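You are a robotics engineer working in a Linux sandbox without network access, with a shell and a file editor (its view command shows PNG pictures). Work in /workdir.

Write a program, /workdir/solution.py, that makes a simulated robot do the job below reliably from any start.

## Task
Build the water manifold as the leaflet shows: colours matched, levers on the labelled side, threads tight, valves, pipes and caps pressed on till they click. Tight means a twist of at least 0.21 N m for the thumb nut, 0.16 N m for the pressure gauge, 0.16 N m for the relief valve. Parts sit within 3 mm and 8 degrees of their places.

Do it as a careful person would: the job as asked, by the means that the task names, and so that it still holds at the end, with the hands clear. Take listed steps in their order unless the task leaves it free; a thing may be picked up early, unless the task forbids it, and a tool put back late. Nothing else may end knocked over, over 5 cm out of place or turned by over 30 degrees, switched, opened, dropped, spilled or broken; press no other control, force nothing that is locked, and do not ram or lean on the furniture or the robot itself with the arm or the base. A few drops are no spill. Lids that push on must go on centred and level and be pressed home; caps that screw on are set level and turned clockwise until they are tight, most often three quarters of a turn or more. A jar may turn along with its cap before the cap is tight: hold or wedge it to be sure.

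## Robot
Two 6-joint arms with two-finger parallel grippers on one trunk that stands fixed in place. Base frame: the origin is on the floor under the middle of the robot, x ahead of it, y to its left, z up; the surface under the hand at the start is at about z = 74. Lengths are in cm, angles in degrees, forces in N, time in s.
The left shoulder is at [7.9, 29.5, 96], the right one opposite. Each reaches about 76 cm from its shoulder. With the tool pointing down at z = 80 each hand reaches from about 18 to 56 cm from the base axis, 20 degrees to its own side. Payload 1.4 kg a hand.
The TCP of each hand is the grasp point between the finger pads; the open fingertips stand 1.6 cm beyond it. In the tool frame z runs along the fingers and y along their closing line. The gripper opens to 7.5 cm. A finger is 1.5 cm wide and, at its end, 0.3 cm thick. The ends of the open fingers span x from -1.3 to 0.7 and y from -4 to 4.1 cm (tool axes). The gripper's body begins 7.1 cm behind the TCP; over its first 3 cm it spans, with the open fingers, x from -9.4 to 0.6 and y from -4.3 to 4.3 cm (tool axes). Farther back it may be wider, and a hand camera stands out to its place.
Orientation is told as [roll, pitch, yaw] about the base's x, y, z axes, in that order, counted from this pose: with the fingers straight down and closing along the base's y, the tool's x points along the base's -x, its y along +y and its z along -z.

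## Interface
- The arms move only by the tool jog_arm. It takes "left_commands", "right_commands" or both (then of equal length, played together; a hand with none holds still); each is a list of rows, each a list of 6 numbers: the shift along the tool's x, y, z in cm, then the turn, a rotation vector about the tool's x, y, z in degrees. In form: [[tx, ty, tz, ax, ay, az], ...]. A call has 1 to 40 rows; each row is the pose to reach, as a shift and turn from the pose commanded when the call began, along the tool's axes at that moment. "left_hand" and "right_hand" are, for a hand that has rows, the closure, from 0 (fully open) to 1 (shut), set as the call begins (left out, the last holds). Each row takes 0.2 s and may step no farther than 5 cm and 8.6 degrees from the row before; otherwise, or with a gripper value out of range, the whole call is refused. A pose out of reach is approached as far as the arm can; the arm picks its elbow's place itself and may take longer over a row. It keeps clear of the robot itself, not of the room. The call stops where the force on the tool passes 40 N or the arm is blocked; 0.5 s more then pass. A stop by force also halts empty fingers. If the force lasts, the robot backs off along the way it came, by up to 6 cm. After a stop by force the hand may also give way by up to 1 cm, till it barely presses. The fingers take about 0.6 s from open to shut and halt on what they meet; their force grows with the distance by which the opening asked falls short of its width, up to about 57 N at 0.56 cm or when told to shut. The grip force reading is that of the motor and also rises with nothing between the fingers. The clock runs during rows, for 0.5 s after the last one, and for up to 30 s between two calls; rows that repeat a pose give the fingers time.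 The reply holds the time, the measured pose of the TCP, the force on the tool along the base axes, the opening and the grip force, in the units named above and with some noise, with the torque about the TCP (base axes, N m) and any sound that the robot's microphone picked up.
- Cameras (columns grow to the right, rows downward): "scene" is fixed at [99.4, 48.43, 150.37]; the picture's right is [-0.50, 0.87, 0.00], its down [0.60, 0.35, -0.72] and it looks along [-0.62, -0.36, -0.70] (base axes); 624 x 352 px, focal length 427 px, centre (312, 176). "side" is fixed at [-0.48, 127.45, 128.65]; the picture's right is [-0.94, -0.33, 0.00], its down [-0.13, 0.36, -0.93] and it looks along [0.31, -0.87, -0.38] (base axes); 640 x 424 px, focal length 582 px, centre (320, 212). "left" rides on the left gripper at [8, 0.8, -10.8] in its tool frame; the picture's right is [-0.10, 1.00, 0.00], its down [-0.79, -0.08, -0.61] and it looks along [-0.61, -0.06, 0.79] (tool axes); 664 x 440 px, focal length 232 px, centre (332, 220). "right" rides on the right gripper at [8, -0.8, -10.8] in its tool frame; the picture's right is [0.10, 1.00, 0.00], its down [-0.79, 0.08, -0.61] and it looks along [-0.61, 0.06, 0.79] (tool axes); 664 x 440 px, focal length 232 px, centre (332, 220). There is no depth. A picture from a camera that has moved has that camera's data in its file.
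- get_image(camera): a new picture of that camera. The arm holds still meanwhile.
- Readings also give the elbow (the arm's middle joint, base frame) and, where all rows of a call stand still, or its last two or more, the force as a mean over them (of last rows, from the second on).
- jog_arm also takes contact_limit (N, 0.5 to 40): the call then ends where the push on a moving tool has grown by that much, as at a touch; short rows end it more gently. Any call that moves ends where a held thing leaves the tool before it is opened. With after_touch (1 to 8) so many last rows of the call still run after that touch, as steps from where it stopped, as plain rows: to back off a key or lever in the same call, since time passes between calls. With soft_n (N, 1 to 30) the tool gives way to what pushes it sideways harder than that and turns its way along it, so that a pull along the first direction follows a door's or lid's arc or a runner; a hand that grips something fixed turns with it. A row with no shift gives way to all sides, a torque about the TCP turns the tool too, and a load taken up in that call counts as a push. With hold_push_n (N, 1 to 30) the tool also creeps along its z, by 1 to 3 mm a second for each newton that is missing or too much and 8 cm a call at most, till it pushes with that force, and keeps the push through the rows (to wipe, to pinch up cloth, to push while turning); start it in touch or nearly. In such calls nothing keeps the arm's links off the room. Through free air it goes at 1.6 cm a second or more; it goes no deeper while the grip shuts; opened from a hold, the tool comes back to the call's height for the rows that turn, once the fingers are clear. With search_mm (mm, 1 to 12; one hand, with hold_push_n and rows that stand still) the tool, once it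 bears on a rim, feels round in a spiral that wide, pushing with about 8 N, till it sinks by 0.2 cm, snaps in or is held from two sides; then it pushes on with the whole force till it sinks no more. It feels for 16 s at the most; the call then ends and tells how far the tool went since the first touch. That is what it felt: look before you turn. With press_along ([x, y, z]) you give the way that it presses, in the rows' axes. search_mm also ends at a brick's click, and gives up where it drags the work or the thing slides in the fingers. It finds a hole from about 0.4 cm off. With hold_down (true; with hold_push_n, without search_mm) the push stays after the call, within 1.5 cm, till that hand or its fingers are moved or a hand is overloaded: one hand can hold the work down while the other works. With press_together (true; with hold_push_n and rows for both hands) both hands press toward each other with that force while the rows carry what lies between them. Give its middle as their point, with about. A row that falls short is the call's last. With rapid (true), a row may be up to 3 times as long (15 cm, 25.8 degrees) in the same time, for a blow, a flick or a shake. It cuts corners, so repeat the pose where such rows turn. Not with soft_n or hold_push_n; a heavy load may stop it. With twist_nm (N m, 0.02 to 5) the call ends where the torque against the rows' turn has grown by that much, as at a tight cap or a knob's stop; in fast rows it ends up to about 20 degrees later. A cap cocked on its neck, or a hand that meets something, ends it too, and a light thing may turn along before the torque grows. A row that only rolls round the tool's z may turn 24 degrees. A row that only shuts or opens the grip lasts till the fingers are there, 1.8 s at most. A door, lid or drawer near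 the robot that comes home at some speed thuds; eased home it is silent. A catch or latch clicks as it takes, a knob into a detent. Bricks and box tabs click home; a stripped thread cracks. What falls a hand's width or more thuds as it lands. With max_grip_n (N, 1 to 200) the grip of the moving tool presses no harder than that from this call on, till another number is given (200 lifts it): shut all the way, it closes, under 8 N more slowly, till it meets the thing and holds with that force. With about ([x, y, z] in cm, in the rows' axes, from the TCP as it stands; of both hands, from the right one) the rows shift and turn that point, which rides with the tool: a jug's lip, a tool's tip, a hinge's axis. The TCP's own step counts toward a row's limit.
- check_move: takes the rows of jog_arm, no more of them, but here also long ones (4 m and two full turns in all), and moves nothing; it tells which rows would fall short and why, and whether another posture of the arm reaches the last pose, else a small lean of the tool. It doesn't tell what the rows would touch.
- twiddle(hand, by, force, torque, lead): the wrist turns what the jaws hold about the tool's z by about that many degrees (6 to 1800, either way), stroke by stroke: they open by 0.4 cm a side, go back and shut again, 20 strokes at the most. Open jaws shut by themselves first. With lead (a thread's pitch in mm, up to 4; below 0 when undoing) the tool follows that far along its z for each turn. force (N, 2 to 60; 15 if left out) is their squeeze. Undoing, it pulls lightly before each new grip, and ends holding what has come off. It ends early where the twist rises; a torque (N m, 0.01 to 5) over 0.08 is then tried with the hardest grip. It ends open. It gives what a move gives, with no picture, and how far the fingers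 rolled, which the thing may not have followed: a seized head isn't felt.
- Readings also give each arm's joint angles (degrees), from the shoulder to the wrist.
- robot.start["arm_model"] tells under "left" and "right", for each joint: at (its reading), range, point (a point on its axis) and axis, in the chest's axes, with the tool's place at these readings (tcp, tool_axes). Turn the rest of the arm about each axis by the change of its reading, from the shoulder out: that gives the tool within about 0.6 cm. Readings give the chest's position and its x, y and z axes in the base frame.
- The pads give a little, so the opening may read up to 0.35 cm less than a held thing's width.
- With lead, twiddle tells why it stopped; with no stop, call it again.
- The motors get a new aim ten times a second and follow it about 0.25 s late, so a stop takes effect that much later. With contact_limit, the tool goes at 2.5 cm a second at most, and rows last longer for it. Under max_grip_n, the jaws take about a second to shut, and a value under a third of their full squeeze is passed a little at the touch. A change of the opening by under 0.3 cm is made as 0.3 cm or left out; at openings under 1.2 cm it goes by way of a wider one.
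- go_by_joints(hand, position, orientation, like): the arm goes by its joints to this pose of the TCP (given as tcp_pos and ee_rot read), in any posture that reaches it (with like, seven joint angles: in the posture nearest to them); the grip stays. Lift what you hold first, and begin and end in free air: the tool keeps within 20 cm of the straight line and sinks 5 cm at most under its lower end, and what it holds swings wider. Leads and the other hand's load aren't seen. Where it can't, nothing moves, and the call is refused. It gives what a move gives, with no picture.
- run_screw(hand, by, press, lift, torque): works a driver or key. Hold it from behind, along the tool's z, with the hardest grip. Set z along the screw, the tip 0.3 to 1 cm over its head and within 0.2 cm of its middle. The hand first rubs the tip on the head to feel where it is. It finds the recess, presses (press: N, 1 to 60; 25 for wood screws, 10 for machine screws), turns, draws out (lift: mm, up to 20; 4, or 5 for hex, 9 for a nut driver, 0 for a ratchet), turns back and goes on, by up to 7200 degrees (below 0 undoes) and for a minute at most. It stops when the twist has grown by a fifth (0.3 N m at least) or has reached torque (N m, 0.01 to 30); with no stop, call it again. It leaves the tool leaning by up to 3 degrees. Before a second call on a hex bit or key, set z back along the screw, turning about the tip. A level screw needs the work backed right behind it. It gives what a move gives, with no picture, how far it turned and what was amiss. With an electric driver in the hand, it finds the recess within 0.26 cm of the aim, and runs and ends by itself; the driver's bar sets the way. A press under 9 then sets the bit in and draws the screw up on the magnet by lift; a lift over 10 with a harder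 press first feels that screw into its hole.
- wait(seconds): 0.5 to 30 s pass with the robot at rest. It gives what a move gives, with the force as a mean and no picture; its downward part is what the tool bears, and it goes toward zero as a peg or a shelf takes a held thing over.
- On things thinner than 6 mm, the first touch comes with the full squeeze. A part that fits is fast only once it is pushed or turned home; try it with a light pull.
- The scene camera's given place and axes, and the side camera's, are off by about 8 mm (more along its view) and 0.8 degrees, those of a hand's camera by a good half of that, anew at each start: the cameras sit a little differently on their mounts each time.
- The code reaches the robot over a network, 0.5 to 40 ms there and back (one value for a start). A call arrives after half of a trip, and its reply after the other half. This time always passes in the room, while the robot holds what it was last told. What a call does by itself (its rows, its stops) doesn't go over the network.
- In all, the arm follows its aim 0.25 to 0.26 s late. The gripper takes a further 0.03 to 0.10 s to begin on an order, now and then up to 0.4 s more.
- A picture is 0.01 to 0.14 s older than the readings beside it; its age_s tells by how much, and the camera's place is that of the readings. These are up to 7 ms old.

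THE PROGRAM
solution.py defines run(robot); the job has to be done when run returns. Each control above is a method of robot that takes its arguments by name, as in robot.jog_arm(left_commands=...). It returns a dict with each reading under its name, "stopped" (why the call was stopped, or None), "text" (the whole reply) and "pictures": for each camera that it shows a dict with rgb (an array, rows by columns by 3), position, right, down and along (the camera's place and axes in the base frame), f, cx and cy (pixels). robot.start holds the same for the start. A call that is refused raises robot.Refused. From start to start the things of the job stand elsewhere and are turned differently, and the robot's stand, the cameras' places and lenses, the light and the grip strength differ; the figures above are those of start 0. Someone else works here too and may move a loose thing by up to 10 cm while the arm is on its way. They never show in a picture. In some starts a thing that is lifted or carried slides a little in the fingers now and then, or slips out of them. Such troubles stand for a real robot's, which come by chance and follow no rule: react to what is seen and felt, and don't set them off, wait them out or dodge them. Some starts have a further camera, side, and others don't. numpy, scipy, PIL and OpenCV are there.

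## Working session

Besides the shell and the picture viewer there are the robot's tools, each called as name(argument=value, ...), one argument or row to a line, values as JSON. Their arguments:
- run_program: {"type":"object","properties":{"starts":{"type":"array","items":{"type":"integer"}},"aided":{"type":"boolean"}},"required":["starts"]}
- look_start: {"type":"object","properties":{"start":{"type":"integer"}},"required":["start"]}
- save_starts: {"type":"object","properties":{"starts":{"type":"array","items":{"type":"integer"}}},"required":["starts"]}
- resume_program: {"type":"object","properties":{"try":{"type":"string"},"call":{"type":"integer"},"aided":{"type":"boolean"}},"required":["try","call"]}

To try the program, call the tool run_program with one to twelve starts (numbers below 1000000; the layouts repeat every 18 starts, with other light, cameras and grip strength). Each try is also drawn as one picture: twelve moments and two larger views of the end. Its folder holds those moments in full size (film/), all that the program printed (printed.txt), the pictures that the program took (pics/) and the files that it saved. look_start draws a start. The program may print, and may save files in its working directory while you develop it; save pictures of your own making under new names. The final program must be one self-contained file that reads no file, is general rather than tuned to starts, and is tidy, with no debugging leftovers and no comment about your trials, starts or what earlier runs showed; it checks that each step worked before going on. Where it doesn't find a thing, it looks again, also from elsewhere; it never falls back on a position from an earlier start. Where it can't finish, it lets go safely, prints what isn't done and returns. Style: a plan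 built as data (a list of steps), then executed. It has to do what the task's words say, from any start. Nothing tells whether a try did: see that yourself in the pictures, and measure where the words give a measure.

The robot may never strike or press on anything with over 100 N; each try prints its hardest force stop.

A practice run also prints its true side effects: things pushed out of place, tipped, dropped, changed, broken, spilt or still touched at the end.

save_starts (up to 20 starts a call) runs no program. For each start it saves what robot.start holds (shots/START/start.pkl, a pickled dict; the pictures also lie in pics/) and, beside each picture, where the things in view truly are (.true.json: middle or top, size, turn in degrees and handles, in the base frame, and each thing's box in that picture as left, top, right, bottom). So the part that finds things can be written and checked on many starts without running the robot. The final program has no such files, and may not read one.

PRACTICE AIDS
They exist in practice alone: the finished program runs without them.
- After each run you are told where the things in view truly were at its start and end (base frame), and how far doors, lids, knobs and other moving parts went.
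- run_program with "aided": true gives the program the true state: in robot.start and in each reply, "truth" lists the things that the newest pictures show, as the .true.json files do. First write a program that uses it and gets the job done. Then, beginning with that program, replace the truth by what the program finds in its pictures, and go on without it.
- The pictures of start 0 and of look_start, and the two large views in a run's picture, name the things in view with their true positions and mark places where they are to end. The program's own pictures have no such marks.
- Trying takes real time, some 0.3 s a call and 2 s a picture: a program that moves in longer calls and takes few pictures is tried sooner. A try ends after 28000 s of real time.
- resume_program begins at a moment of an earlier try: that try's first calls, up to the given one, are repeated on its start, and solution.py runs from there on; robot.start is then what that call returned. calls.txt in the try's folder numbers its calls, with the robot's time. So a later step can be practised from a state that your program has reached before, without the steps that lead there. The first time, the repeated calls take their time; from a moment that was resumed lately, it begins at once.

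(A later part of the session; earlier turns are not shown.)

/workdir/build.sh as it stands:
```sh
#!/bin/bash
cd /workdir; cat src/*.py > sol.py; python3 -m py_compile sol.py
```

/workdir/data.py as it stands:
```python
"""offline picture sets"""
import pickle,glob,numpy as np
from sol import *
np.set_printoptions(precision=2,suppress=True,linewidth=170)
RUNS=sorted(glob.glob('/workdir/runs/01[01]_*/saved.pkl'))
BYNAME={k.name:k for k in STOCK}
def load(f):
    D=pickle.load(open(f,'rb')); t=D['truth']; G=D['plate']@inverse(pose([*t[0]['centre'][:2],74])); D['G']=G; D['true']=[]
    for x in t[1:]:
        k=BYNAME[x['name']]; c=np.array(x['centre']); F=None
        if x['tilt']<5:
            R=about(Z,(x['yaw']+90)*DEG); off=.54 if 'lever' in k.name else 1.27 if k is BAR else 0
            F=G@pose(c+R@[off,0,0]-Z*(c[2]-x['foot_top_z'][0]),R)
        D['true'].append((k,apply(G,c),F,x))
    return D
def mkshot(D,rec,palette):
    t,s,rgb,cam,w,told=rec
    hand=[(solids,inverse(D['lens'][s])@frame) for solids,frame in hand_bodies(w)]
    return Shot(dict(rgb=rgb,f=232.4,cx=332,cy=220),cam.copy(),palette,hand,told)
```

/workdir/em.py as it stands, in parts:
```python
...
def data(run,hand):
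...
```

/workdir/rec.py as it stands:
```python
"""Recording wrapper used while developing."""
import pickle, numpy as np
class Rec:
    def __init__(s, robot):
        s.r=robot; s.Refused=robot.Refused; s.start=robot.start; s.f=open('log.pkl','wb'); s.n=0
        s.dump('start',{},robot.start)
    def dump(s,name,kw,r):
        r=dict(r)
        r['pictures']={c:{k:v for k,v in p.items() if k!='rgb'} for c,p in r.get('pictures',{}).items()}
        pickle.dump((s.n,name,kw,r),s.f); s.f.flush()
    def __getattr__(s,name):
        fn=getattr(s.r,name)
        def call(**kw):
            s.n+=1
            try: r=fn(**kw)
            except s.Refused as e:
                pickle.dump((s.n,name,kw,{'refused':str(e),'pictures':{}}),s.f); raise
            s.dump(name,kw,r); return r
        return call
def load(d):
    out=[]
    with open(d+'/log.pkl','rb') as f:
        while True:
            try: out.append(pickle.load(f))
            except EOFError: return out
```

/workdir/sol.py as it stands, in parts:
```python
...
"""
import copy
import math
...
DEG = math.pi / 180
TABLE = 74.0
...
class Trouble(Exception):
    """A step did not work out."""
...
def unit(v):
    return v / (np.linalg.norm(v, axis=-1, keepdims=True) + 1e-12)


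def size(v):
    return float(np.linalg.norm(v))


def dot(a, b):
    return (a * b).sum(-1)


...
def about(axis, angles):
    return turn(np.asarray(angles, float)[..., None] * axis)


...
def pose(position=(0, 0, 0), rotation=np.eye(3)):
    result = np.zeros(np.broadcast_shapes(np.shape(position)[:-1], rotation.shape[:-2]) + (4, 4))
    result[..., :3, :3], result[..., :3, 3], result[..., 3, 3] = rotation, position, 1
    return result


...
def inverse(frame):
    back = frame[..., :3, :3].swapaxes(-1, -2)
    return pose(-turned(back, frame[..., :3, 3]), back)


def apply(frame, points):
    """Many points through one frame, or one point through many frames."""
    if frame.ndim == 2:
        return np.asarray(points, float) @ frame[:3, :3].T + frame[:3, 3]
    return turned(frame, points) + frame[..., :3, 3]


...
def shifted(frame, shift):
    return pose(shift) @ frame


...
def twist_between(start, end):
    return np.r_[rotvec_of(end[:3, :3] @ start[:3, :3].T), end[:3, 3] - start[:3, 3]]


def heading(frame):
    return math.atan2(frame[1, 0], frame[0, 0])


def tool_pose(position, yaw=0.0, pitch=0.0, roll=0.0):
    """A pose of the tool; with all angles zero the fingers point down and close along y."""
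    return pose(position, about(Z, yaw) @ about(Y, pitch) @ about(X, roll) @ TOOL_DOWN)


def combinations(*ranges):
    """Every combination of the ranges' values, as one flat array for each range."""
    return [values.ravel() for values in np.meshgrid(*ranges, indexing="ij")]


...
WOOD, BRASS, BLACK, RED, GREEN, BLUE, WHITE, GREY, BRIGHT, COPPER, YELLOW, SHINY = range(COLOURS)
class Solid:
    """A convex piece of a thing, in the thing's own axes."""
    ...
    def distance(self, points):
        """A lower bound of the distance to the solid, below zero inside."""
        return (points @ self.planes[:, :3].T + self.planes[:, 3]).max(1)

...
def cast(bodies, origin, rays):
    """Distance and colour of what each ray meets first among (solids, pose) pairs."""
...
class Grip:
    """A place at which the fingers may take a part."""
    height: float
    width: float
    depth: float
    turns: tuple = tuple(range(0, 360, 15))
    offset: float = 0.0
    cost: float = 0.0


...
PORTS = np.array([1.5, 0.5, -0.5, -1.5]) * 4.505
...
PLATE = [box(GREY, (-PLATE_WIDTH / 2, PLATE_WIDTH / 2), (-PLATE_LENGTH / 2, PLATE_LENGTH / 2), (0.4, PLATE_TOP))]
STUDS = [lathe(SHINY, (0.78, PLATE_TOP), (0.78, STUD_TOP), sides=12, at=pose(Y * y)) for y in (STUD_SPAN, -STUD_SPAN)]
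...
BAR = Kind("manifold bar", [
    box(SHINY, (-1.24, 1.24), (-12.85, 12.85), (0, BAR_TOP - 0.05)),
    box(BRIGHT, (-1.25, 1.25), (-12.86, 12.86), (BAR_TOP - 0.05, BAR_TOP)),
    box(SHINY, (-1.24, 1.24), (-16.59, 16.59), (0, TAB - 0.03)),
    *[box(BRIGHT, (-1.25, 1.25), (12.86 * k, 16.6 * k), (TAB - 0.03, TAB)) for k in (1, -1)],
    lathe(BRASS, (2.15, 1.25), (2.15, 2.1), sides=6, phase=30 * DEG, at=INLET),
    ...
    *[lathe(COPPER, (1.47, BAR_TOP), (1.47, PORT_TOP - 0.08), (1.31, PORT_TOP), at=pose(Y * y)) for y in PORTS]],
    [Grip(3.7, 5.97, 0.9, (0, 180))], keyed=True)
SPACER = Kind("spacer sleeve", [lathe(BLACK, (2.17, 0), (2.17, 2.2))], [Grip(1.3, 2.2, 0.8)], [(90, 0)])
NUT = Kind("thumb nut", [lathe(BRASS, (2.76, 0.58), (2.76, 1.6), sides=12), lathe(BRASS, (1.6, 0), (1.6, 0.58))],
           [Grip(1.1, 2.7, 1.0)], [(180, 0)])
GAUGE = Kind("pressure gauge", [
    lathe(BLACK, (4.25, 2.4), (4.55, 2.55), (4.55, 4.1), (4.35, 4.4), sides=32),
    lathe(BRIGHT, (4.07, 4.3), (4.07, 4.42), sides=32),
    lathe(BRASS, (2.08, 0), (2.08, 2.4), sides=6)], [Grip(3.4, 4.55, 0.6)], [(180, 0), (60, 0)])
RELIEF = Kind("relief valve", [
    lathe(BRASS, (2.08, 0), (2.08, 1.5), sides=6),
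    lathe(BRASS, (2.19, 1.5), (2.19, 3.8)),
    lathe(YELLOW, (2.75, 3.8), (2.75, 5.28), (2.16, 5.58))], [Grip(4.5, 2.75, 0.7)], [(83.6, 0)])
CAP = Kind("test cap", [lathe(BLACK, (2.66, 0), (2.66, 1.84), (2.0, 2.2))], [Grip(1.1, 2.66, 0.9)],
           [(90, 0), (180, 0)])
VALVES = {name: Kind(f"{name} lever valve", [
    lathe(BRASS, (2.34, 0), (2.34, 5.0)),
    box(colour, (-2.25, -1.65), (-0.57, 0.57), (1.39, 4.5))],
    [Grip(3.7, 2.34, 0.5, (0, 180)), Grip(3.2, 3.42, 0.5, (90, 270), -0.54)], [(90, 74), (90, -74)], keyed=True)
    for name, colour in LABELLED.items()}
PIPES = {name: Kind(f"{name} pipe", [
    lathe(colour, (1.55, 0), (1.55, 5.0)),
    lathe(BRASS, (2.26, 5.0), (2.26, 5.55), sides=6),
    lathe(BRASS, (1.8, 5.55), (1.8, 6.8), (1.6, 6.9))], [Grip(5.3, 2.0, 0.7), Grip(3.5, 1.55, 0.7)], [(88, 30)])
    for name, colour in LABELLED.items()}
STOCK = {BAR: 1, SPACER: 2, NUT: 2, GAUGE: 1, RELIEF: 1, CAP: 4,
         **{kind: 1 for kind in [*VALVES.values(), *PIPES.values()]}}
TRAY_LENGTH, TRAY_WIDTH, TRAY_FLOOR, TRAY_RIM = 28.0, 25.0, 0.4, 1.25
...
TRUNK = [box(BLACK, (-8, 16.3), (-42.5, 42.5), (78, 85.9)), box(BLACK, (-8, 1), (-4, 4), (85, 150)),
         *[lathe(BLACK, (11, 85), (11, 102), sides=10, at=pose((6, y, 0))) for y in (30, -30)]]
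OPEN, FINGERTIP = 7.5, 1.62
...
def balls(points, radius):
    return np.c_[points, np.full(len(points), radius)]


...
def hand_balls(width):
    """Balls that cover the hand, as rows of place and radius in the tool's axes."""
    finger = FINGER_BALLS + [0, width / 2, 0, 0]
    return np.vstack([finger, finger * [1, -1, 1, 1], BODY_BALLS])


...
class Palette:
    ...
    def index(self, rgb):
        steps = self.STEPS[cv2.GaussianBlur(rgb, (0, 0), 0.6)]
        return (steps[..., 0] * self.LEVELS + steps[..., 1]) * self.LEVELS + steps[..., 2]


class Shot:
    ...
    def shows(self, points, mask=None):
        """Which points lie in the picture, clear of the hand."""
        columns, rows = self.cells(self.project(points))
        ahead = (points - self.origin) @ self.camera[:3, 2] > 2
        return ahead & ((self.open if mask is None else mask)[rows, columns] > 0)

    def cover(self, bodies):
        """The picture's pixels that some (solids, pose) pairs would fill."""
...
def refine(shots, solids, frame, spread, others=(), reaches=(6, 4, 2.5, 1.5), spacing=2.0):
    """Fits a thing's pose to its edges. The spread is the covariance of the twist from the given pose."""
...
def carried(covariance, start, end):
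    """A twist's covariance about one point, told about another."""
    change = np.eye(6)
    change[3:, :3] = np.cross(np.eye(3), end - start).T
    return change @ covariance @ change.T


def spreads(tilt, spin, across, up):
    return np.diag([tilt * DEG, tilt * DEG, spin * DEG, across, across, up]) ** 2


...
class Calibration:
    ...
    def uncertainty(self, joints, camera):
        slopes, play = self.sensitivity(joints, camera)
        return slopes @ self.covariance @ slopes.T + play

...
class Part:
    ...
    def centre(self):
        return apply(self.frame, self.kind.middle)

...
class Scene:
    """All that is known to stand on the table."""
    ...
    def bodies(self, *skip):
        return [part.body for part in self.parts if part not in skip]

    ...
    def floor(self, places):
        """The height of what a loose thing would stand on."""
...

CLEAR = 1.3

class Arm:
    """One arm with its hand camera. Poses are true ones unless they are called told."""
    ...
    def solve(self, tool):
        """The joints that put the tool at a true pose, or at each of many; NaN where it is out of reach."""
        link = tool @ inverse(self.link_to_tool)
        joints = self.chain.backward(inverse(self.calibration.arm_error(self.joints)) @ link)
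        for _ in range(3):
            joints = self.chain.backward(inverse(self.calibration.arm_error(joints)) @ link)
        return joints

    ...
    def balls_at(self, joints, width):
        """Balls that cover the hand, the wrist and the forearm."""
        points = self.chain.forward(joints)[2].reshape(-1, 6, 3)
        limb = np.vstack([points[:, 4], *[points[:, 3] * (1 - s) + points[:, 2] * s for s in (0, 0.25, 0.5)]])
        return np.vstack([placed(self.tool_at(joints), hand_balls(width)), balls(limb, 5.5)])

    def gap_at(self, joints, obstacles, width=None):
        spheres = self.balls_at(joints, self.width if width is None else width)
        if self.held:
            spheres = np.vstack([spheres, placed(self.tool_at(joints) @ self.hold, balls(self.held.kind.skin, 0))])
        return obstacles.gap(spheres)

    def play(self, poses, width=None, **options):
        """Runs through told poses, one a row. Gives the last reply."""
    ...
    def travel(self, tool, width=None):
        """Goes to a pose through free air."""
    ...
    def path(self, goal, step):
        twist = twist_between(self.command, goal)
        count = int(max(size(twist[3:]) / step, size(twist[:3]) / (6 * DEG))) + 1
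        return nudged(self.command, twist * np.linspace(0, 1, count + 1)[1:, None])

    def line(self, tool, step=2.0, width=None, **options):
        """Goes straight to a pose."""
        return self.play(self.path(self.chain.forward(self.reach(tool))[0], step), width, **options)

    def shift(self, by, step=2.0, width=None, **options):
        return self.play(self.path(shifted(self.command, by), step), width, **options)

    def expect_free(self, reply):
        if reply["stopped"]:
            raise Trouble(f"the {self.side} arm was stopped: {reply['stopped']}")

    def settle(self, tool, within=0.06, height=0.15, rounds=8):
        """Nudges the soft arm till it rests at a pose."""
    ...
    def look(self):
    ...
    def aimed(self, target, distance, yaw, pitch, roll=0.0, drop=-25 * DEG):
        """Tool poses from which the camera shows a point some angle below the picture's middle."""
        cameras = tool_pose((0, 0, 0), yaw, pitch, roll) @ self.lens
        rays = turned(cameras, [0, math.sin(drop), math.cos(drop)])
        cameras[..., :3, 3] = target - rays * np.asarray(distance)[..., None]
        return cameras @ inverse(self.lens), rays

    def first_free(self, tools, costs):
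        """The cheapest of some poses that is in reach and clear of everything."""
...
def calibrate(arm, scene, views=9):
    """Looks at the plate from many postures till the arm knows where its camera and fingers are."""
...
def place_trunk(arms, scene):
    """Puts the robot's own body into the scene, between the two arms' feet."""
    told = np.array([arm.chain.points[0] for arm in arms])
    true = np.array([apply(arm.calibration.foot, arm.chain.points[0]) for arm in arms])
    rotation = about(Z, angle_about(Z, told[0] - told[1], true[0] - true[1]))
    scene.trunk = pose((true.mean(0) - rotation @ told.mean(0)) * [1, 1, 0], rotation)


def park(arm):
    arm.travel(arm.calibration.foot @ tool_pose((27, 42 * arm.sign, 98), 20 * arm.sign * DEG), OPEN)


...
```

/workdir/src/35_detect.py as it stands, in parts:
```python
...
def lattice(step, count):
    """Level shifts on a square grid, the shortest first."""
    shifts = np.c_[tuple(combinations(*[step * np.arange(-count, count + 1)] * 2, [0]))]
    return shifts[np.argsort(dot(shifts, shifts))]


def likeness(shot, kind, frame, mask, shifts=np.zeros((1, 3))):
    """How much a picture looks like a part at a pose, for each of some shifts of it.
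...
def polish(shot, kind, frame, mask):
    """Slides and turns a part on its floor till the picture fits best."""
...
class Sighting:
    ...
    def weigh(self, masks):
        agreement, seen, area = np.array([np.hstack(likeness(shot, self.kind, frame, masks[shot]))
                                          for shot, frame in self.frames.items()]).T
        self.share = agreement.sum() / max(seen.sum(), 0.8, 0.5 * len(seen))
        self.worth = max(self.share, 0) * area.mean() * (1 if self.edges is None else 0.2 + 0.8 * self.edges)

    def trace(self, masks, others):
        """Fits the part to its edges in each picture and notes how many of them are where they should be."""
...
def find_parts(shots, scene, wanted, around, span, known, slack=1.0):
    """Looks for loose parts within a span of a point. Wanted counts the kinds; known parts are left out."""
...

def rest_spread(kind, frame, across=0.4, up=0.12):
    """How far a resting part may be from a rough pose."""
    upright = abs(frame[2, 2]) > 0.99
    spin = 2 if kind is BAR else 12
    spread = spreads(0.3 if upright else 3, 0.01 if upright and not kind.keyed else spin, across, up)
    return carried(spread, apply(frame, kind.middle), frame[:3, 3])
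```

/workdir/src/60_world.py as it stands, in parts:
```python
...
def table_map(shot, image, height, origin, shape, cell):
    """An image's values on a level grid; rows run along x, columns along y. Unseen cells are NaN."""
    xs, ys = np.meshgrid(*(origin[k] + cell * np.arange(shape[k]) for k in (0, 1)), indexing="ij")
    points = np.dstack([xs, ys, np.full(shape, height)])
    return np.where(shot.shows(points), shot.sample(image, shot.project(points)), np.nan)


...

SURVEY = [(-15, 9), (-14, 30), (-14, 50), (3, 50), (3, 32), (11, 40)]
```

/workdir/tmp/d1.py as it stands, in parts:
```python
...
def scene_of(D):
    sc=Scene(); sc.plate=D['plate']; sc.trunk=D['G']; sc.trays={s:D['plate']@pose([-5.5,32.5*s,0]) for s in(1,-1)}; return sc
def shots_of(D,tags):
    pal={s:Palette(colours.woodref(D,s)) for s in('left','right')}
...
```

```bash
cd /workdir && python3 - <<'EOF'
p='src/25_parts.py'; s=open(p).read()
s=s.replace('''    """A place at which the fingers may take a part."""
    height: float
    width: float
    depth: float
    turns: tuple = tuple(range(0, 360, 15))
    offset: float = 0.0
    cost: float = 0.0
''','''    """A place at which the fingers may take a part: their tips pass it by the depth.

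    Turns are directions of the closing line in degrees, and the offset moves the place along it.
    """
    height: float
    width: float
    depth: float
    turns: tuple = (0,)
    offset: float = 0.0
    cost: float = 0.0
    lean: int = 110
''')
s=s.replace("[Grip(3.7, 5.97, 0.9, (0, 180))], keyed=True)","[Grip(3.7, 5.97, 0.65, (0, 180), lean=30)], keyed=True)")
s=s.replace("[Grip(1.3, 2.2, 0.8)], [(90, 0)])","[Grip(1.3, 2.17, 0.7)], [(90, 0)])")
s=s.replace("[Grip(1.1, 2.7, 1.0)], [(180, 0)])","[Grip(1.1, 2.72, 0.55, lean=40)], [(180, 0)])")
s=s.replace("[Grip(3.4, 4.55, 0.6)], [(180, 0), (60, 0)])","[Grip(3.4, 4.55, 0.9)], [(180, 0), (60, 0)])")
s=s.replace("[Grip(4.5, 2.75, 0.7)], [(83.6, 0)])","[Grip(4.5, 2.75, 0.8)], [(83.6, 0)])")
s=s.replace("[Grip(1.1, 2.66, 0.9)],\n           [(90, 0), (180, 0)])","[Grip(1.1, 2.66, 0.65)],\n           [(90, 0), (180, 0)])")
s=s.replace("[Grip(3.7, 2.34, 0.5, (0, 180)), Grip(3.2, 3.42, 0.5, (90, 270), -0.54)], [(90, 74), (90, -74)], keyed=True)",
"[Grip(3.8, 2.34, 0.9, (0, 180)), Grip(3.6, 3.42, 0.8, (90, 270), -0.54, 0.3),\n     Grip(3.2, 3.49, 0.7, (74, 106, 254, 286), -0.57, 0.6)], [(90, 74), (90, -74)], keyed=True)")
s=s.replace("[Grip(5.3, 2.0, 0.7), Grip(3.5, 1.55, 0.7)], [(88, 30)])","[Grip(6.2, 1.8, 0.5), Grip(3.6, 1.55, 0.45)], [(88, 30)])")
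open(p,'w').write(s)
EOF
cat > src/70_plan.py <<'EOF'
# ---------------------------------------------------------------- choosing arms, grasps and stops on the way

SPINS = pose(rotation=about(Z, -15 * DEG * np.arange(24)))
LOWEST = hand_balls(4.0)[ConvexHull(hand_balls(4.0)[:, :3]).vertices]


@dataclass(eq=False)
class Grasp:
    """A pose of the tool in a part's axes, with the opening on the part and the one that clears it."""
    frame: np.ndarray
    width: float
    span: float
    lean: float
    cost: float


@functools.cache
def grasps_of(kind):
    """The grasps in which nothing but the finger pads touches the part."""
    found = []
    for grip in kind.grips:
        for spin, lean in zip(*combinations(np.array(grip.turns) * DEG, np.arange(-grip.lean, grip.lean + 1, 5) * DEG)):
            frame = tool_pose((0, 0, grip.height), spin, lean)
            sideways = frame[:3, 1] * np.sign(frame[0, 1]) * grip.offset
            frame = shifted(frame, sideways - frame[:3, 2] * (FINGERTIP - grip.depth))
            points = apply(frame, hand_balls(grip.width + 0.12)[:, :3])
            if min(solid.distance(points).min() for solid in kind.solids) > 0:
                span = 2 * abs(apply(inverse(frame), kind.skin)[:, 1]).max()
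                found.append(Grasp(frame, grip.width, grip.width if kind is BAR else span, abs(lean), grip.cost))
    return found


def stances(kind, frame):
    """All poses in which a part looks the same as in this one."""
    return frame[..., None, :, :] @ (SPINS[:1] if kind.keyed else SPINS)


def reach_costs(arm, tools, rise):
    """What it costs the arm to stand at each pose and above it; infinite where it cannot."""
    costs = np.full(tools.shape[:-2], np.inf)
    lowest = (tools[..., 2, :3] @ LOWEST[:, :3].T - LOWEST[:, 3]).min(-1) + tools[..., 2, 3]
    likely = (lowest > TABLE + 0.1) & (abs(tools[..., 2, 1]) < 0.2) & (tools[..., 2, 2] < 0.2)
    if likely.any():
        tools = tools[likely]
        joints = arm.solve(tools)
        margin = np.minimum(arm.chain.margin(joints), arm.margin(shifted(tools, rise * Z)))
        bent = np.nan_to_num(joints[:, 2], nan=0.0)
        costs[likely] = np.where((margin > 3 * DEG) & (bent < STRETCHED), np.exp(-margin / (6 * DEG))
                                 + np.arccos(-tools[:, 2, 2].clip(-1, 1)) ** 2 + 6 * abs(tools[:, 2, 1])
                                 + 0.08 * np.nan_to_num(joints[:, 5]) ** 2, np.inf)
    return costs


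def room(arm, tool, width, obstacles, rise):
    """The hand's least gap at a pose and on the way straight up from it, floors aside; below zero if it touches."""
    spheres = arm.balls_at(arm.solve(tool), width)
    if obstacles.gap(spheres) < 0.08:
        return -1.0
    return obstacles.gap(np.vstack([spheres + [0, 0, up, 0] for up in np.arange(0.7, rise + 0.7, 0.8)]), 1.0)


@dataclass
class Carry:
    """One carry of a part. The poses are the part's, turned as the grasp needs it."""
    arm: Arm
    grasp: Grasp
    start: np.ndarray
    end: np.ndarray
    final: bool


def free_stops(scene, part):
    """Poses on the bare table between the robot and the plate in which a part may be set down."""
    spots = apply(scene.plate, np.c_[tuple(combinations([-18, -14.5, -11], np.arange(-15, 16, 5), [0]))])
    obstacles, kind = scene.obstacles(part), part.kind
    spots = [spot for spot in spots if obstacles.gap(balls([spot + Z * (kind.reach + 1.5)], kind.reach)) > 1.4]
    rests = [rest for rest in kind.rests if kind not in PIPES.values() or rest[2, 2] < 0.5]
    frames = [pose(rotation=about(Z, yaw * DEG)) @ rest for rest in rests
              for yaw in (range(0, 360, 20) if kind.keyed or abs(rest[2, 2]) < 0.99 else [0])]
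    return [shifted(frame, spot) for spot in spots for frame in frames]


def plan_carry(arms, scene, part, goal, rise, stroke, shunned):
    """The first carry on the cheapest way that brings a part to its goal, by way of stops on the table if need be.

    The hand must be able to rise by so much from the goal, and to turn by so many spins there.
    """
    kind, obstacles = part.kind, scene.obstacles(part)
    grasps = grasps_of(kind)
    frames, extra = np.array([grasp.frame for grasp in grasps]), np.array([grasp.cost for grasp in grasps])

    def priced(poses, height):
        tools = stances(kind, np.array(poses))[:, None] @ frames[:, None]
        return np.stack([reach_costs(arm, tools, height) + extra[:, None] / 2 for arm in arms], 1)

    poses, costs = [part.frame, goal], np.vstack([priced([part.frame], 5.0), priced([goal], rise)])
    costs[1] = np.mean([np.roll(costs[1], -k, -1) for k in range(stroke + 1)], 0) * 2
    for arm, tool in shunned:
        tools = stances(kind, part.frame) @ frames[:, None]
        costs[0, arms.index(arm)] += 3 * (np.einsum("...ij,ij", tools[..., :3, :3], tool[:3, :3]) > 2.8)
    checked = set()

    def holds(node, side, grasp):
        entry = (node, side, grasp, costs[node, side, grasp].argmin())
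        if entry in checked:
            return True
        checked.add(entry)
        tools = stances(kind, poses[node])[(entry[3] + np.arange(stroke + 1 if node == 1 else 1)) % 24] @ frames[grasp]
        gap = min(room(arms[side], tool, grasps[grasp].span + (0.5 if node == 1 else 0.9), obstacles,
                       rise if node == 1 and k == 0 else 5.0 if node != 1 else 0.5) for k, tool in enumerate(tools))
        costs[entry] += np.inf if gap < (0.08 if node == 1 else 0.2) else 2 * (1 - gap) ** 2
        return gap >= 1

    for hops, limit in ((1, 5.0), (3, np.inf)):
        if hops > 1 and kind is not BAR:
            poses += free_stops(scene, part)
            costs = np.vstack([costs, *[priced(poses[k:k + 20], 5.0) for k in range(2, len(poses), 20)]])
        least = costs.min(-1).reshape(len(poses), -1)
        while True:
            total, way = cheapest_way(least, hops)
            if not total < limit:
                break
            entries = [(node, *divmod(link, len(grasps))) for a, link, b in way for node in (a, b)]
            if all([holds(*entry) for entry in entries]):
                (_, side, grasp), (node, _, _) = entries[:2]
                start, end = (stances(kind, poses[k])[costs[k, side, grasp].argmin()] for k in (0, node))
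                return Carry(arms[side], grasps[grasp], start, end, node == 1)
            for node, side, grasp in entries:
                least[node, side * len(grasps) + grasp] = costs[node, side, grasp].min()
    raise Trouble(f"no arm can bring the {kind.name} to its place")


def cheapest_way(costs, hops):
    """The cheapest chain of (place, grasp, place) from place 0 to place 1, given each grasp's cost at each place."""
    reached, trail, best = np.r_[0.0, np.full(len(costs) - 1, np.inf)], [], (np.inf, [])
    for _ in range(hops):
        taken = reached[:, None] + costs
        put = taken.min(0) + costs
        trail.append((taken.argmin(0), put.argmin(1)))
        reached = put.min(1)
        if reached[1] < best[0]:
            way, node = [], 1
            for sources, links in trail[::-1]:
                way.insert(0, (sources[links[node]], links[node], node))
                node = way[0][0]
            best = (reached[1], way)
        reached[:2] = np.inf
        reached += 3.0
    return best


EOF
sed -i 's/^import copy$/import copy\nimport functools/' src/10_geometry.py; sed -i 's/^CLEAR = 1.3/CLEAR = 1.3\nSTRETCHED = 165 * DEG/' src/50_motion.py; ./build.sh
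cat > lab.py <<'EOF'
"""dev harness: logging, checkpoints, fake robot for offline planning"""
import sys,os,pickle,time,traceback
sys.path.insert(0,'/workdir')
import sol,rec
from sol import *
np.set_printoptions(precision=2,suppress=True,linewidth=190)
BYNAME={k.name:k for k in STOCK}
_LOG=[None]; ROBOT=[None]
def log(*a):
    if _LOG[0] is None: _LOG[0]=open('dbg.txt','a')
    print(f'[{ROBOT[0].n if ROBOT[0] else 0}]',*a,file=_LOG[0],flush=True)
class P(pickle.Pickler):
    def persistent_id(s,o):
        if isinstance(o,Kind): return ('kind',o.name)
        if isinstance(o,rec.Rec): return ('robot',)
class U(pickle.Unpickler):
    def persistent_load(s,p): return BYNAME[p[1]] if p[0]=='kind' else ROBOT[0]
def save(obj,name): P(open(name,'wb')).dump(obj)
def load(name): return U(open(name,'rb')).load()
def checkpoint(state,tag=''):
    save((ROBOT[0].n,state),f'ck_{ROBOT[0].n}.pkl'); log('checkpoint',tag)
def begin(robot):
    """wraps the robot; gives the saved state when resumed"""
    ROBOT[0]=rec.Rec(robot)
    if robot.start['time']>0:
        n,state=load(open('/workdir/resume.txt').read().strip()); ROBOT[0].n=n
        return ROBOT[0],state
    return ROBOT[0],None
class Fake:
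    """a robot that stands still, for offline planning"""
    def __init__(s,start=0): s.start=pickle.load(open(f'/workdir/shots/{start}/start.pkl','rb'))
    def wait(s,**k): return s.start
    def get_image(s,camera): return s.start
def tw(a,b):
    d=twist_between(a,b); return np.r_[d[:3]/DEG,d[3:]]
EOF
cat > tmp/p1.py <<'EOF'
from lab import *
import data
for f in data.RUNS:
    D=data.load(f); sc=Scene(); G=inverse(D['G']); sc.plate=G@D['plate']; sc.unknown=[]; sc.trays={s:sc.plate@pose([-5.5,32.5*s,0]) for s in(1,-1)}
    sc.leaflet=[([Solid([(12 + 0.4 * z + depth, y, z) for z in (0, 30) for y in (-28, 28) for depth in (0, 25)],WHITE)], sc.plate)]
    sc.parts=[Part(BYNAME[n],G@F) for n,F in pickle.load(open(f.replace('saved','found0'),'rb'))]
    for p in sc.parts: p.frame=shifted(p.frame,Z*(sc.floor(p.centre[None])[0]-apply(p.frame,p.kind.skin)[:,2].min()))
    R=Fake(); arms=[Arm(R,s,sc) for s in('left','right')]
    for a in arms: a.calibration.values[:]=0
    steps=[(SPACER,15.21,.8,6,0),(SPACER,-15.21,.8,6,0),(BAR,0,3,4,0),(NUT,15.21,3.42,3.5,4),(NUT,-15.21,3.42,3.5,4),(GAUGE,11.28,5.8,3,4),(RELIEF,-11.28,5.8,3,4)]
    steps+=[(k,y,5.8,3,0) for k,y in zip(VALVES.values(),PORTS)]+[(k,y,9.2,3,0) for k,y in zip(PIPES.values(),PORTS)]+[(CAP,y,14.75,3,0) for y in PORTS]
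    print(f[-18:-10],sc.plate[:2,3])
    for k,y,z,rise,stroke in steps:
        ps=[p for p in sc.parts if p.kind is k and not p.fitted]
        if not ps: continue
        goal=sc.plate@pose((0,y,z)); p=min(ps,key=lambda p:size(p.centre-goal[:3,3])); out=[]; t=time.time(); up='up' if p.frame[2,2]>.9 else 'ly'
        try:
            for hop in range(4):
                c=plan_carry(arms,sc,p,goal,rise,stroke,[]); a,b=c.start@c.grasp.frame,c.end@c.grasp.frame
                out.append(f"{c.arm.side[0]} w{c.grasp.width} {np.degrees(np.arccos(-a[2,2]))*np.sign(a[2,0]):.0f}>{np.degrees(np.arccos(-b[2,2]))*np.sign(b[2,0]):.0f}"); p.frame=c.end
                if c.final: break
        except Trouble as e: out.append('FAIL')
        p.frame,p.fitted=goal,True
        if len(out)>1 or 'FAIL' in out or not out[0].endswith('>0') or time.time()-t>3: print('  ',k.name,y,up,out,round(time.time()-t,1))
EOF
time ./py tmp/p1.py 2>&1 | head -120
```

```text
0_start1 [35.5 -1. ]
   spacer sleeve 15.21 up ['FAIL'] 1.4
   spacer sleeve -15.21 ly ['FAIL'] 0.3
   thumb nut 15.21 ly ['FAIL'] 0.6
   thumb nut -15.21 up ['l w2.72 -25>-25'] 0.5
   pressure gauge 11.28 up ['l w4.55 15>15'] 0.5
   relief valve -11.28 ly ['r w2.75 21>21', 'r w2.75 34>-50'] 3.2
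   red lever valve 2.2525 ly ['l w3.49 -7>-5', 'r w3.49 25>-65'] 9.8
   white lever valve -2.2525 up ['l w2.34 -5>-5'] 0.1
   green lever valve -6.7575 ly ['l w3.49 -4>-5', 'r w3.49 -45>45', 'r w2.34 5>5'] 14.8
   blue pipe 6.7575 up ['r w1.8 -15>-15'] 0.2
   red pipe 2.2525 ly ['r w1.55 -48>40'] 0.2
   white pipe -2.2525 up ['r w1.8 -10>-10'] 0.2
   green pipe -6.7575 up ['r w1.8 -5>-5'] 0.2
   test cap 6.7575 up ['r w2.66 -15>-15'] 0.2
   test cap 2.2525 up ['r w2.66 -10>-10'] 0.2
   test cap -2.2525 up ['r w2.66 -5>-5'] 0.3
   test cap -6.7575 up ['r w2.66 -5>-5'] 0.2
_start26 [40.5 -1. ]
   spacer sleeve 15.21 up ['l w2.17 5>5'] 0.2
   spacer sleeve -15.21 up ['l w2.17 -25>-25'] 0.2
   manifold bar 0 up ['r w5.97 -5>-5'] 0.0
   thumb nut 15.21 up ['l w2.72 -20>-20'] 2.6
   pressure gauge 11.28 up ['r w4.55 -15>-15'] 0.2
   relief valve -11.28 up ['r w2.75 -5>-5'] 0.2
   red lever valve 2.2525 ly ['l w3.49 2>0', 'r w3.49 35>-55'] 11.4
   white lever valve -2.2525 up ['l w2.34 -10>-10'] 0.1
   green lever valve -6.7575 ly ['l w3.49 -9>-10', 'r w3.49 -45>45', 'r w2.34 -5>-5'] 20.0
   blue pipe 6.7575 up ['r w1.8 -15>-15'] 0.2
   red pipe 2.2525 ly ['r w1.55 -3>-3', 'r w1.55 -48>40'] 2.4
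   white pipe -2.2525 ly ['r w1.55 -41>45'] 0.2
   green pipe -6.7575 up ['r w1.8 -10>-10'] 0.2
   test cap 6.7575 up ['r w2.66 -20>-20'] 0.2
   test cap 2.2525 up ['r w2.66 -15>-15'] 0.2
   test cap -2.2525 up ['r w2.66 -10>-10'] 0.2
   test cap -6.7575 up ['r w2.66 -10>-10'] 0.8
0_start7 [50.5 14. ]
   spacer sleeve 15.21 up ['l w2.17 -5>-5'] 0.2
   spacer sleeve -15.21 up ['l w2.17 -15>-15'] 0.2
   manifold bar 0 up ['l w5.97 -10>-10'] 0.0
   thumb nut 15.21 up ['l w2.72 5>5'] 1.6
   thumb nut -15.21 up ['l w2.72 -5>-5', 'r w2.72 -20>-20'] 3.6
   pressure gauge 11.28 up ['l w4.55 -15>-15'] 0.2
   relief valve -11.28 up ['r w2.75 -25>-25'] 0.2
   blue lever valve 6.7575 up ['l w2.34 -10>-10'] 0.1
   red lever valve 2.2525 ly ['FAIL'] 8.6
   white lever valve -2.2525 ly ['FAIL'] 8.8
   green lever valve -6.7575 ly ['FAIL'] 8.8
   blue pipe 6.7575 up ['l w1.55 -45>-45'] 0.2
   red pipe 2.2525 ly ['FAIL'] 2.0
   white pipe -2.2525 ly ['FAIL'] 2.1
   green pipe -6.7575 up ['r w1.55 -45>-45'] 0.2
   test cap 6.7575 up ['l w2.66 -20>-20'] 0.2
   test cap 2.2525 up ['l w2.66 -15>-15'] 0.3
   test cap -2.2525 ly ['r w2.66 -5>-5', 'l w2.66 35>-55'] 2.4
   test cap -6.7575 up ['r w2.66 -35>-35'] 0.2
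_start21 [35.5 -6. ]
   spacer sleeve 15.21 up ['l w2.17 5>5'] 0.2
   spacer sleeve -15.21 up ['l w2.17 -30>-30'] 0.1
   thumb nut 15.21 up ['r w2.72 -20>-20'] 2.8
   thumb nut -15.21 ly ['FAIL'] 0.6
   blue lever valve 6.7575 ly ['l w3.49 -20>-20', 'r w3.49 30>-60'] 7.5
   red lever valve 2.2525 up ['l w2.34 -5>-5'] 0.1
   white lever valve -2.2525 up ['l w2.34 -10>-10'] 0.1
   green lever valve -6.7575 up ['l w2.34 -20>-20'] 0.1
   blue pipe 6.7575 up ['r w1.8 -10>-10'] 0.2
   red pipe 2.2525 ly ['r w1.55 -48>40'] 0.1
   white pipe -2.2525 up ['r w1.8 -5>-5'] 0.2
   green pipe -6.7575 up ['r w1.8 -5>-5'] 0.1
   test cap 6.7575 up ['r w2.66 -10>-10'] 0.2
   test cap 2.2525 ly ['r w2.66 29>-60'] 0.2
   test cap -2.2525 ly ['r w2.66 31>-60'] 0.2
   test cap -6.7575 up ['r w2.66 -5>-5'] 0.3
_start22 [35.5 -1. ]
   spacer sleeve 15.21 up ['l w2.17 15>15'] 0.5
   spacer sleeve -15.21 up ['l w2.17 -20>-20'] 0.1
   thumb nut 15.21 ly ['FAIL'] 0.6
   thumb nut -15.21 up ['l w2.72 -25>-25'] 0.4
   pressure gauge 11.28 up ['l w4.55 -50>-50'] 0.6
   relief valve -11.28 ly ['r w2.75 7>6', 'l w2.75 34>-50'] 2.6
   blue lever valve 6.7575 ly ['FAIL'] 5.9
   red lever valve 2.2525 ly ['FAIL'] 6.3
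   white lever valve -2.2525 ly ['FAIL'] 6.2
   green lever valve -6.7575 ly ['l w3.49 -45>45', 'r w2.34 -5>-5'] 6.7
   blue pipe 6.7575 up ['r w1.8 -15>-15'] 0.2
   red pipe 2.2525 ly ['r w1.55 29>-60'] 0.1
   white pipe -2.2525 up ['r w1.8 -10>-10'] 0.2
   green pipe -6.7575 ly ['r w1.55 -37>50'] 0.2
   test cap 6.7575 up ['r w2.66 -15>-15'] 0.2
   test cap 2.2525 up ['r w2.66 -10>-10'] 0.2
   test cap -2.2525 up ['r w2.66 5>5'] 0.6
   test cap -6.7575 up ['r w2.66 -15>-15'] 1.0
_start23 [35.5  9. ]
   spacer sleeve -15.21 up ['l w2.17 5>5'] 0.5
   thumb nut 15.21 up ['l w2.72 10>10'] 2.5
   thumb nut -15.21 ly ['FAIL'] 0.5
   pressure gauge 11.28 up ['l w4.55 -5>-5'] 0.2
   relief valve -11.28 ly ['r w2.75 6>6', 'l w2.75 34>-50'] 2.5
   blue lever valve 6.7575 ly ['l w3.49 -5>-5', 'r w3.49 30>-60'] 7.0
   red lever valve 2.2525 ly ['FAIL'] 6.4
   white lever valve -2.2525 ly ['FAIL'] 6.1
   green lever valve -6.7575 ly ['l w3.49 -45>45', 'l w2.34 -5>-5'] 7.1
   blue pipe 6.7575 up ['r w1.55 -45>-45'] 0.2
   red pipe 2.2525 ly ['r w1.55 33>-55'] 0.1
   white pipe -2.2525 up ['r w1.8 -15>-15'] 0.1
   green pipe -6.7575 ly ['FAIL'] 1.1
   test cap 6.7575 ly ['l w2.66 -31>60'] 0.3
   test cap 2.2525 up ['l w2.66 -15>-15'] 0.2
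   test cap -2.2525 up ['r w2.66 -15>-15'] 0.2
   test cap -6.7575 up ['r w2.66 -10>-10'] 0.2
_start24 [45.5 14. ]
   spacer sleeve -15.21 up ['l w2.17 -10>-10'] 0.1
   manifold bar 0 up ['l w5.97 -5>-5'] 0.0
   thumb nut 15.21 up ['l w2.72 5>5'] 1.8
   thumb nut -15.21 ly ['FAIL'] 0.9
   pressure gauge 11.28 up ['l w4.55 -5>-5'] 0.1
   relief valve -11.28 ly ['FAIL'] 2.8
   blue lever valve 6.7575 up ['l w2.34 -5>-5'] 0.1
   red lever valve 2.2525 ly ['l w3.49 -47>45', 'l w2.34 -5>-5'] 8.7
   white lever valve -2.2525 up ['l w2.34 -5>-5'] 0.1
real	4m14.473s
user	4m7.471s
sys	0m2.492s
```

```bash
cd /workdir && python3 - <<'EOF'
p='src/60_world.py'; s=open(p).read()
s=s[:s.index("SURVEY = [")]
s+='''# ---------------------------------------------------------------- keeping track of the table

def well_shown(shot, scene, places):
    """Which places of the table a picture shows from near enough and from above."""
    towards = places - shot.origin
    distance = np.linalg.norm(towards, axis=1)
    good = shot.shows(places) & shot.shows(places + 4 * Z) & (distance < 36) & (towards[:, 2] < -0.62 * distance)
    blocked = cast([(TRUNK, scene.trunk), *scene.leaflet], shot.origin, unit(towards[good] + 2 * Z))[0]
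    good[good] = blocked > distance[good]
    return good


def scan(arm, scene, places, random, times=2, most=9):
    """Takes pictures till nearly all places have been shown so many times."""
    needs, shots = np.full(len(places), float(times)), []
    view = copy.copy(arm.look())
    while len(shots) < most and needs.sum() > 0.015 * len(places):
        count = 1200
        targets = random.choice(places, count, p=needs / needs.sum())
        tools, _ = arm.aimed(targets, random.uniform(22, 30, count), random.uniform(-110, 110, count) * DEG,
                             random.uniform(-40, 20, count) * DEG, random.uniform(-25, 25, count) * DEG)
        gains = np.zeros(count)
        for k in np.flatnonzero((arm.margin(tools) > 4 * DEG) & (tools[:, 2, 3] > TABLE + 11))[:160]:
            view.camera = tools[k] @ arm.lens
            gains[k] = needs ** 2 @ well_shown(view, scene, places)
        if gains.max() < 0.01 * len(places):
            break
        arm.travel(arm.first_free(tools, -10 * gains / gains.max()), OPEN)
        shots.append(arm.look())
        needs = np.maximum(needs - well_shown(shots[-1], scene, places), 0)
    return shots


def table_places(scene):
    """Places on the table, all round the plate, at which loose parts may lie."""
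    places = apply(scene.plate, np.c_[tuple(combinations(np.arange(-22, 19, 2.0), np.arange(-56, 57, 2.0), [0]))])
    behind = scene.leaflet[0][0][0].distance(apply(inverse(scene.plate), places + Z)) < 0
    return places[~behind & (apply(inverse(scene.trunk), places)[:, 0] > 14)]


def search_tray(shots, scene, side):
    """The pose of the tray on one side of the plate, from the shade along its rim; None if there is none."""
    cell, shape = 0.25, (220, 240)
    origin = scene.plate[:2, 3] + [-30, 35 * side - 30]
    ridges = []
    for shot in shots:
        light = np.log(cv2.GaussianBlur(shot.rgb[..., 0].astype(np.float32), (0, 0), 0.8) + 10)
        flat = table_map(shot, light, TABLE + 0.6, origin, shape, cell)
        ridges.append([np.clip(ndimage.uniform_filter1d(np.nan_to_num(flat), 9, axis) - flat, 0, 0.15)
                       + 0 * ndimage.correlate1d(flat, np.ones(9), axis) for axis in (0, 1)])
    ridges = np.nansum(ridges, 0) / (np.isfinite(ridges).sum(0) + 0.5)
    xs, ys = np.meshgrid(*[cell * np.arange(-72, 73)] * 2, indexing="ij")
    best = (0.025, None)
    for yaw in heading(scene.plate) + np.arange(-12, 12.5, 1.5) * DEG:
        across = abs(xs * math.cos(yaw) + ys * math.sin(yaw)) - TRAY_LENGTH / 2 + 0.25
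        along = abs(ys * math.cos(yaw) - xs * math.sin(yaw)) - TRAY_WIDTH / 2 + 0.25
        kernels = [np.exp(-(a / 0.45) ** 2) * (b < 0) for a, b in ((across, along), (along, across))]
        score = sum(cv2.filter2D(ridge, -1, kernel / kernel.sum() / 2, borderType=cv2.BORDER_CONSTANT)
                    for ridge, kernel in zip(ridges, kernels))
        if score.max() > best[0]:
            cells = np.array(np.unravel_index(score.argmax(), score.shape))
            best = (score.max(), pose([*(origin + cell * cells), TABLE], about(Z, yaw)))
    return best[1]


'''
open(p,'w').write(s)
EOF
./build.sh; cat > tmp/t2.py <<'EOF'
from data import *
import sys,dev,show,time
sys.path.insert(0,'tmp'); import d1
for f in RUNS:
    D=load(f); sc=d1.scene_of(D); shots=d1.shots_of(D,('survey',)); t=time.time()
    for side,ss in((1,shots[:6]),(-1,shots[6:])):
        F=search_tray(ss,sc,side); G=inverse(sc.plate)@F if F is not None else None
        print(None if G is None else (G[:2,3],round(heading(G)/DEG,1)),end=' ')
    print(round(time.time()-t,1))
EOF
./py tmp/t2.py
```

```text
(array([-5.71, 33.24]), -0.0) (array([ -5.26, -32.39]), -1.5) 0.3
(array([-5.31, 32.45]), 0.0) (array([ -5.69, -32.81]), 0.0) 0.3
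(array([-5.23, 32.46]), 0.0) (array([ -5.52, -32.54]), 0.0) 0.3
(array([-5.19, 32.36]), 0.0) (array([ -5.31, -32.67]), 0.0) 0.3
(array([-5.15, 32.28]), -0.0) (array([ -6.03, -33.28]), 1.5) 0.3
(array([-5.11, 32.48]), 0.0) (array([ -5.89, -32.52]), 0.0) 0.3
(array([-5.49, 32.63]), 0.0) (array([ -5.75, -32.89]), 0.0) 0.3
(array([-5.5 , 32.24]), -0.0) (array([ -5.52, -32.56]), -0.0) 0.3
```

```bash
cd /workdir && python3 - <<'EOF'
p='src/35_detect.py'; s=open(p).read()
s=s.replace("""    spread = spreads(0.3 if upright else 3, 0.01 if upright and not kind.keyed else spin, across, up)""",
"""    spread = spreads(0.3, 0.01 if upright and not kind.keyed else spin, across, up)""")
s=s.replace("""(1 if self.edges is None else 0.2 + 0.8 * self.edges)
""","""(1 if self.edges is None else 0.2 + 0.8 * self.edges)
        self.worth *= 1 if self.part.frame[2, 2] > 0.9 else 0.9 if self.kind.height > 4.5 else 0.7
""")
s=s.replace('''def rest_spread(''','''def track(shots, scene, part, slack=1.2):
    """Corrects a resting part's pose by close pictures. Gives whether it is there, or None if it is out of view."""
    kind, others = part.kind, scene.bodies(part)
    nearer = [other.body for other in scene.parts if other is not part
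              and size(other.centre - shots[-1].origin) < size(part.centre - shots[-1].origin) - 1]
    mask, shifts = shots[-1].open * (1 - shots[-1].cover(nearer)), lattice(slack / 5, 5)
    agreement, seen, _ = likeness(shots[-1], kind, part.frame, mask, shifts)
    if seen[0] < 0.5:
        return None
    frame = shifted(part.frame, shifts[(agreement - 0.1 * dot(shifts, shifts)).argmax()])
    frame = polish(shots[-1], kind, frame, mask)
    fit = refine(shots, kind.solids, frame, rest_spread(kind, frame, up=0.3), others, (5, 3, 2, 1.5))
    agreement, seen, _ = likeness(shots[-1], kind, fit.frame, mask)
    part.share, part.edges = agreement[0] / max(seen[0], 0.5), fit.share
    if agreement[0] < 0.2 * seen[0] or fit.share < 0.35:
        return False
    part.frame = fit.frame
    return True


def rest_spread(''')
open(p,'w').write(s)
EOF
cat > src/80_skills.py <<'EOF'
# ---------------------------------------------------------------- picking up and putting down

def standoff(arm, tool, width, least):
    """The lowest pose above this one, and at least so far above it, that is well clear of everything."""
    obstacles = arm.scene.obstacles(arm.held)
    poses = shifted(tool, Z * np.arange(least, 12, 0.7)[:, None])
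    joints = arm.solve(poses)
    gaps = [arm.gap_at(each, obstacles, width) if arm.chain.margin(each) > 2 * DEG else -9 for each in joints]
    return poses[np.argmax(np.minimum(gaps, CLEAR))]


def opening_for(arm, grasp, tool, obstacles):
    """An opening that leaves about as much room beside the part as beside its neighbours."""
    margins = np.array([0.3, 0.45, 0.65, 0.9])
    widths = np.minimum(grasp.span + 2 * margins, OPEN)
    gaps = [room(arm, tool, width, obstacles, 4.0) for width in widths]
    return widths[np.argmax(np.minimum(gaps, margins) + 0.1 * margins)]


def sight_held(arm, shots, spread):
    """Corrects the pose of the held part in the hand, by pictures taken while it was held like this."""
    views = [copy.copy(shot) for shot in shots]
    for view in views:
        view.camera = arm.lens
    kind, centre = arm.held.kind, np.array([0, 0, FINGERTIP - 0.7])
    spin = 6 if kind.keyed and kind is not BAR else 1
    spread = np.diag([1.0 * DEG, 5 * spread * DEG, 1.0 * DEG, 0.25 * spread, 0.04, 0.25 * spread]) ** 2
    spread[:3, :3] += np.outer(arm.hold[:3, 2], arm.hold[:3, 2]) * (spin * DEG) ** 2
    fit = refine(views, kind.solids, arm.hold, carried(spread, centre, arm.hold[:3, 3]), (), (8, 5, 3, 2, 1.5))
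    return fit


def pick(arm, part, carry):
    scene, grasp = arm.scene, carry.grasp
    spin = inverse(part.frame) @ carry.start @ grasp.frame
    width = opening_for(arm, grasp, part.frame @ spin, scene.obstacles(part))
    top = apply(part.frame, part.kind.skin)[:, 2].max()
    above = top + 0.6 - apply(part.frame @ spin, Z * FINGERTIP)[2]
    arm.travel(standoff(arm, part.frame @ spin, OPEN, above + 2.0), OPEN)
    shots = [arm.look()]
    old = part.frame
    seen = track(shots, scene, part)
    log("track", seen, part.share, part.edges, tw(old, part.frame), width)
    if not seen:
        raise Trouble(f"the {part.kind.name} is not where it was")
    for other in scene.parts:
        if other is not part and not other.fitted and size(other.centre - part.centre) < 14:
            track(shots, scene, other)
    arm.expect_free(arm.line(shifted(part.frame @ spin, above * Z), width=width))
    arm.settle(shifted(part.frame @ spin, above * Z), 0.15, 0.3)
    shots.append(arm.look())
    old = part.frame
    seen = track(shots, scene, part, 0.4)
    log("track", seen, part.share, part.edges, tw(old, part.frame))
    tool = part.frame @ spin
    arm.expect_free(arm.shift(tool[:3, 3] - arm.tool[:3, 3], 0.7))
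    log("down", tw(arm.tool, tool), arm.force)
    log("settle", arm.settle(tool, 0.08, 0.08), tw(arm.tool, tool))
    arm.play([arm.command] * 3, 0.0, max_grip_n=200)
    log("shut", arm.width, grasp.width, tw(arm.tool, tool))
    arm.held, arm.hold = part, inverse(arm.tool) @ part.frame
    arm.hold[1, 3] = inverse(grasp.frame)[1, 3]
    arm.expect_free(arm.shift(Z * (above + 1.0), 0.8))
    fit = sight_held(arm, [arm.look()], 1.0)
    log("held", fit.hits, fit.share, tw(arm.hold, fit.frame), tw(inverse(grasp.frame), fit.frame), arm.width)
    arm.hold = fit.frame


def sight_mount(arm, shot):
    """Where the plate and what is fitted to it stand in this picture, as a rigid motion from their known pose."""
    scene = arm.scene
    solids = PLATE + STUDS + [Solid(apply(inverse(scene.plate) @ part.frame, solid.corners), solid.colour)
                              for part in scene.parts if part.fitted for solid in part.kind.solids]
    spread = carried(9 * arm.calibration.uncertainty(shot.told[0], shot.camera), shot.origin, scene.plate[:3, 3])
    held = [(arm.held.kind.solids, shot.camera @ inverse(arm.lens) @ arm.hold)] if arm.held else []
    fit = refine([shot], solids, scene.plate, spread + spreads(0.1, 0.1, 0.1, 0.1), held, (8, 5, 3, 2, 1.5), 4.0)
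    return fit


EOF
cat > tmp/e1.py <<'EOF'
import sys; sys.path.insert(0,'/workdir')
from lab import *
sol.log,sol.tw=log,tw
def startup(robot):
    scene=Scene(); arms=[Arm(robot,s,scene) for s in('left','right')]
    for arm in arms: park(arm)
    for arm in arms: calibrate(arm,scene); park(arm)
    place_trunk(arms,scene); random=np.random.default_rng(0); places=table_places(scene); shots=[]
    for arm in arms:
        ss=scan(arm,scene,places[arm.sign*(places[:,1]-scene.plate[1,3])>-3],random); park(arm); shots+=ss; log('scan',len(ss))
        scene.trays[arm.sign]=search_tray(ss,scene,arm.sign)
    scene.parts=find_parts(shots,scene,STOCK,apply(scene.plate,(-3,0,0)),(20,57),[]); scene.unknown=[]
    G=inverse(scene.trunk)
    for p in scene.parts: log(p.kind.name,apply(G,p.centre),round(p.frame[2,2],2),round(p.share,2),round(p.edges,2))
    save(shots,'survey.pkl')
    return scene,arms
def run(robot):
    robot,state=begin(robot)
    try:
        scene,arms=state or startup(robot); checkpoint((scene,arms))
        goal=scene.plate@pose((0,15.21,.8)); p=min([p for p in scene.parts if p.kind is SPACER],key=lambda p:size(p.centre-goal[:3,3]))
        c=plan_carry(arms,scene,p,goal,6,0,[]); log(c.arm.side,c.final,c.grasp.lean)
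        pick(c.arm,p,c); checkpoint((scene,arms,c))
    except Exception: log(traceback.format_exc())
EOF
./build.sh; cp tmp/e1.py solution.py
```

```text
(no output)
```

run_program(
  starts=[0],
  aided=true,
)

```text
start 0: the program ran to its end; ended at 205 s after 138 calls; force stops 0; side effects: mf spacer1 is still touched; picture: runs/012_start0/film.png
truly, at the start (base frame, cm): mounting plate middle [45.5, 4.0, 76.7], turned -90.0 degrees; manifold bar middle [28.7, 3.0, 76.1], turned -82.0 degrees; spacer sleeve middle [34.3, 53.0, 75.1], turned -124.0 degrees; spacer sleeve middle [39.8, 52.7, 75.1], turned 149.0 degrees; thumb nut middle [31.5, 46.4, 75.2], turned -84.0 degrees; thumb nut middle [29.4, 37.6, 75.2], turned 178.0 degrees; blue lever valve middle [56.5, 39.4, 75.0], turned -8.0 degrees; blue pipe middle [48.5, -25.7, 77.8], turned -90.0 degrees; test cap middle [41.0, -20.1, 75.5], turned -90.0 degrees; red lever valve middle [42.7, 43.4, 75.4], turned 85.0 degrees; red pipe middle [45.1, -47.8, 74.9], turned -139.0 degrees; test cap middle [41.0, -25.7, 75.5], turned -90.0 degrees; white lever valve middle [47.5, 28.1, 76.9], turned -90.0 degrees; white pipe middle [48.5, -20.1, 77.8], turned -90.0 degrees; test cap middle [41.0, -31.3, 75.5], turned -90.0 degrees; green lever valve middle [44.7, 38.4, 75.4], turned -9.0 degrees
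truly, at the end (base frame, cm): mounting plate middle [45.5, 4.0, 76.7], turned -90.0 degrees; manifold bar middle [28.7, 3.0, 76.1], turned -82.0 degrees; spacer sleeve middle [34.3, 53.0, 75.1], turned -124.0 degrees; spacer sleeve middle [39.5, 52.5, 77.5], turned 149.0 degrees; thumb nut middle [31.5, 46.4, 75.2], turned -84.0 degrees; thumb nut middle [29.4, 37.6, 75.2], turned 178.0 degrees; blue lever valve middle [56.5, 39.4, 75.0], turned -8.0 degrees; blue pipe middle [48.5, -25.7, 77.8], turned -90.0 degrees; test cap middle [41.0, -20.1, 75.5], turned -90.0 degrees; red lever valve middle [42.7, 43.4, 75.4], turned 85.0 degrees; red pipe middle [45.1, -47.8, 74.9], turned -139.0 degrees; test cap middle [41.0, -25.7, 75.5], turned -90.0 degrees; white lever valve middle [47.5, 28.1, 76.9], turned -90.0 degrees; white pipe middle [48.5, -20.1, 77.8], turned -90.0 degrees; test cap middle [41.0, -31.3, 75.5], turned -90.0 degrees; green lever valve middle [44.7, 38.4, 75.4], turned -9.0 degrees
```

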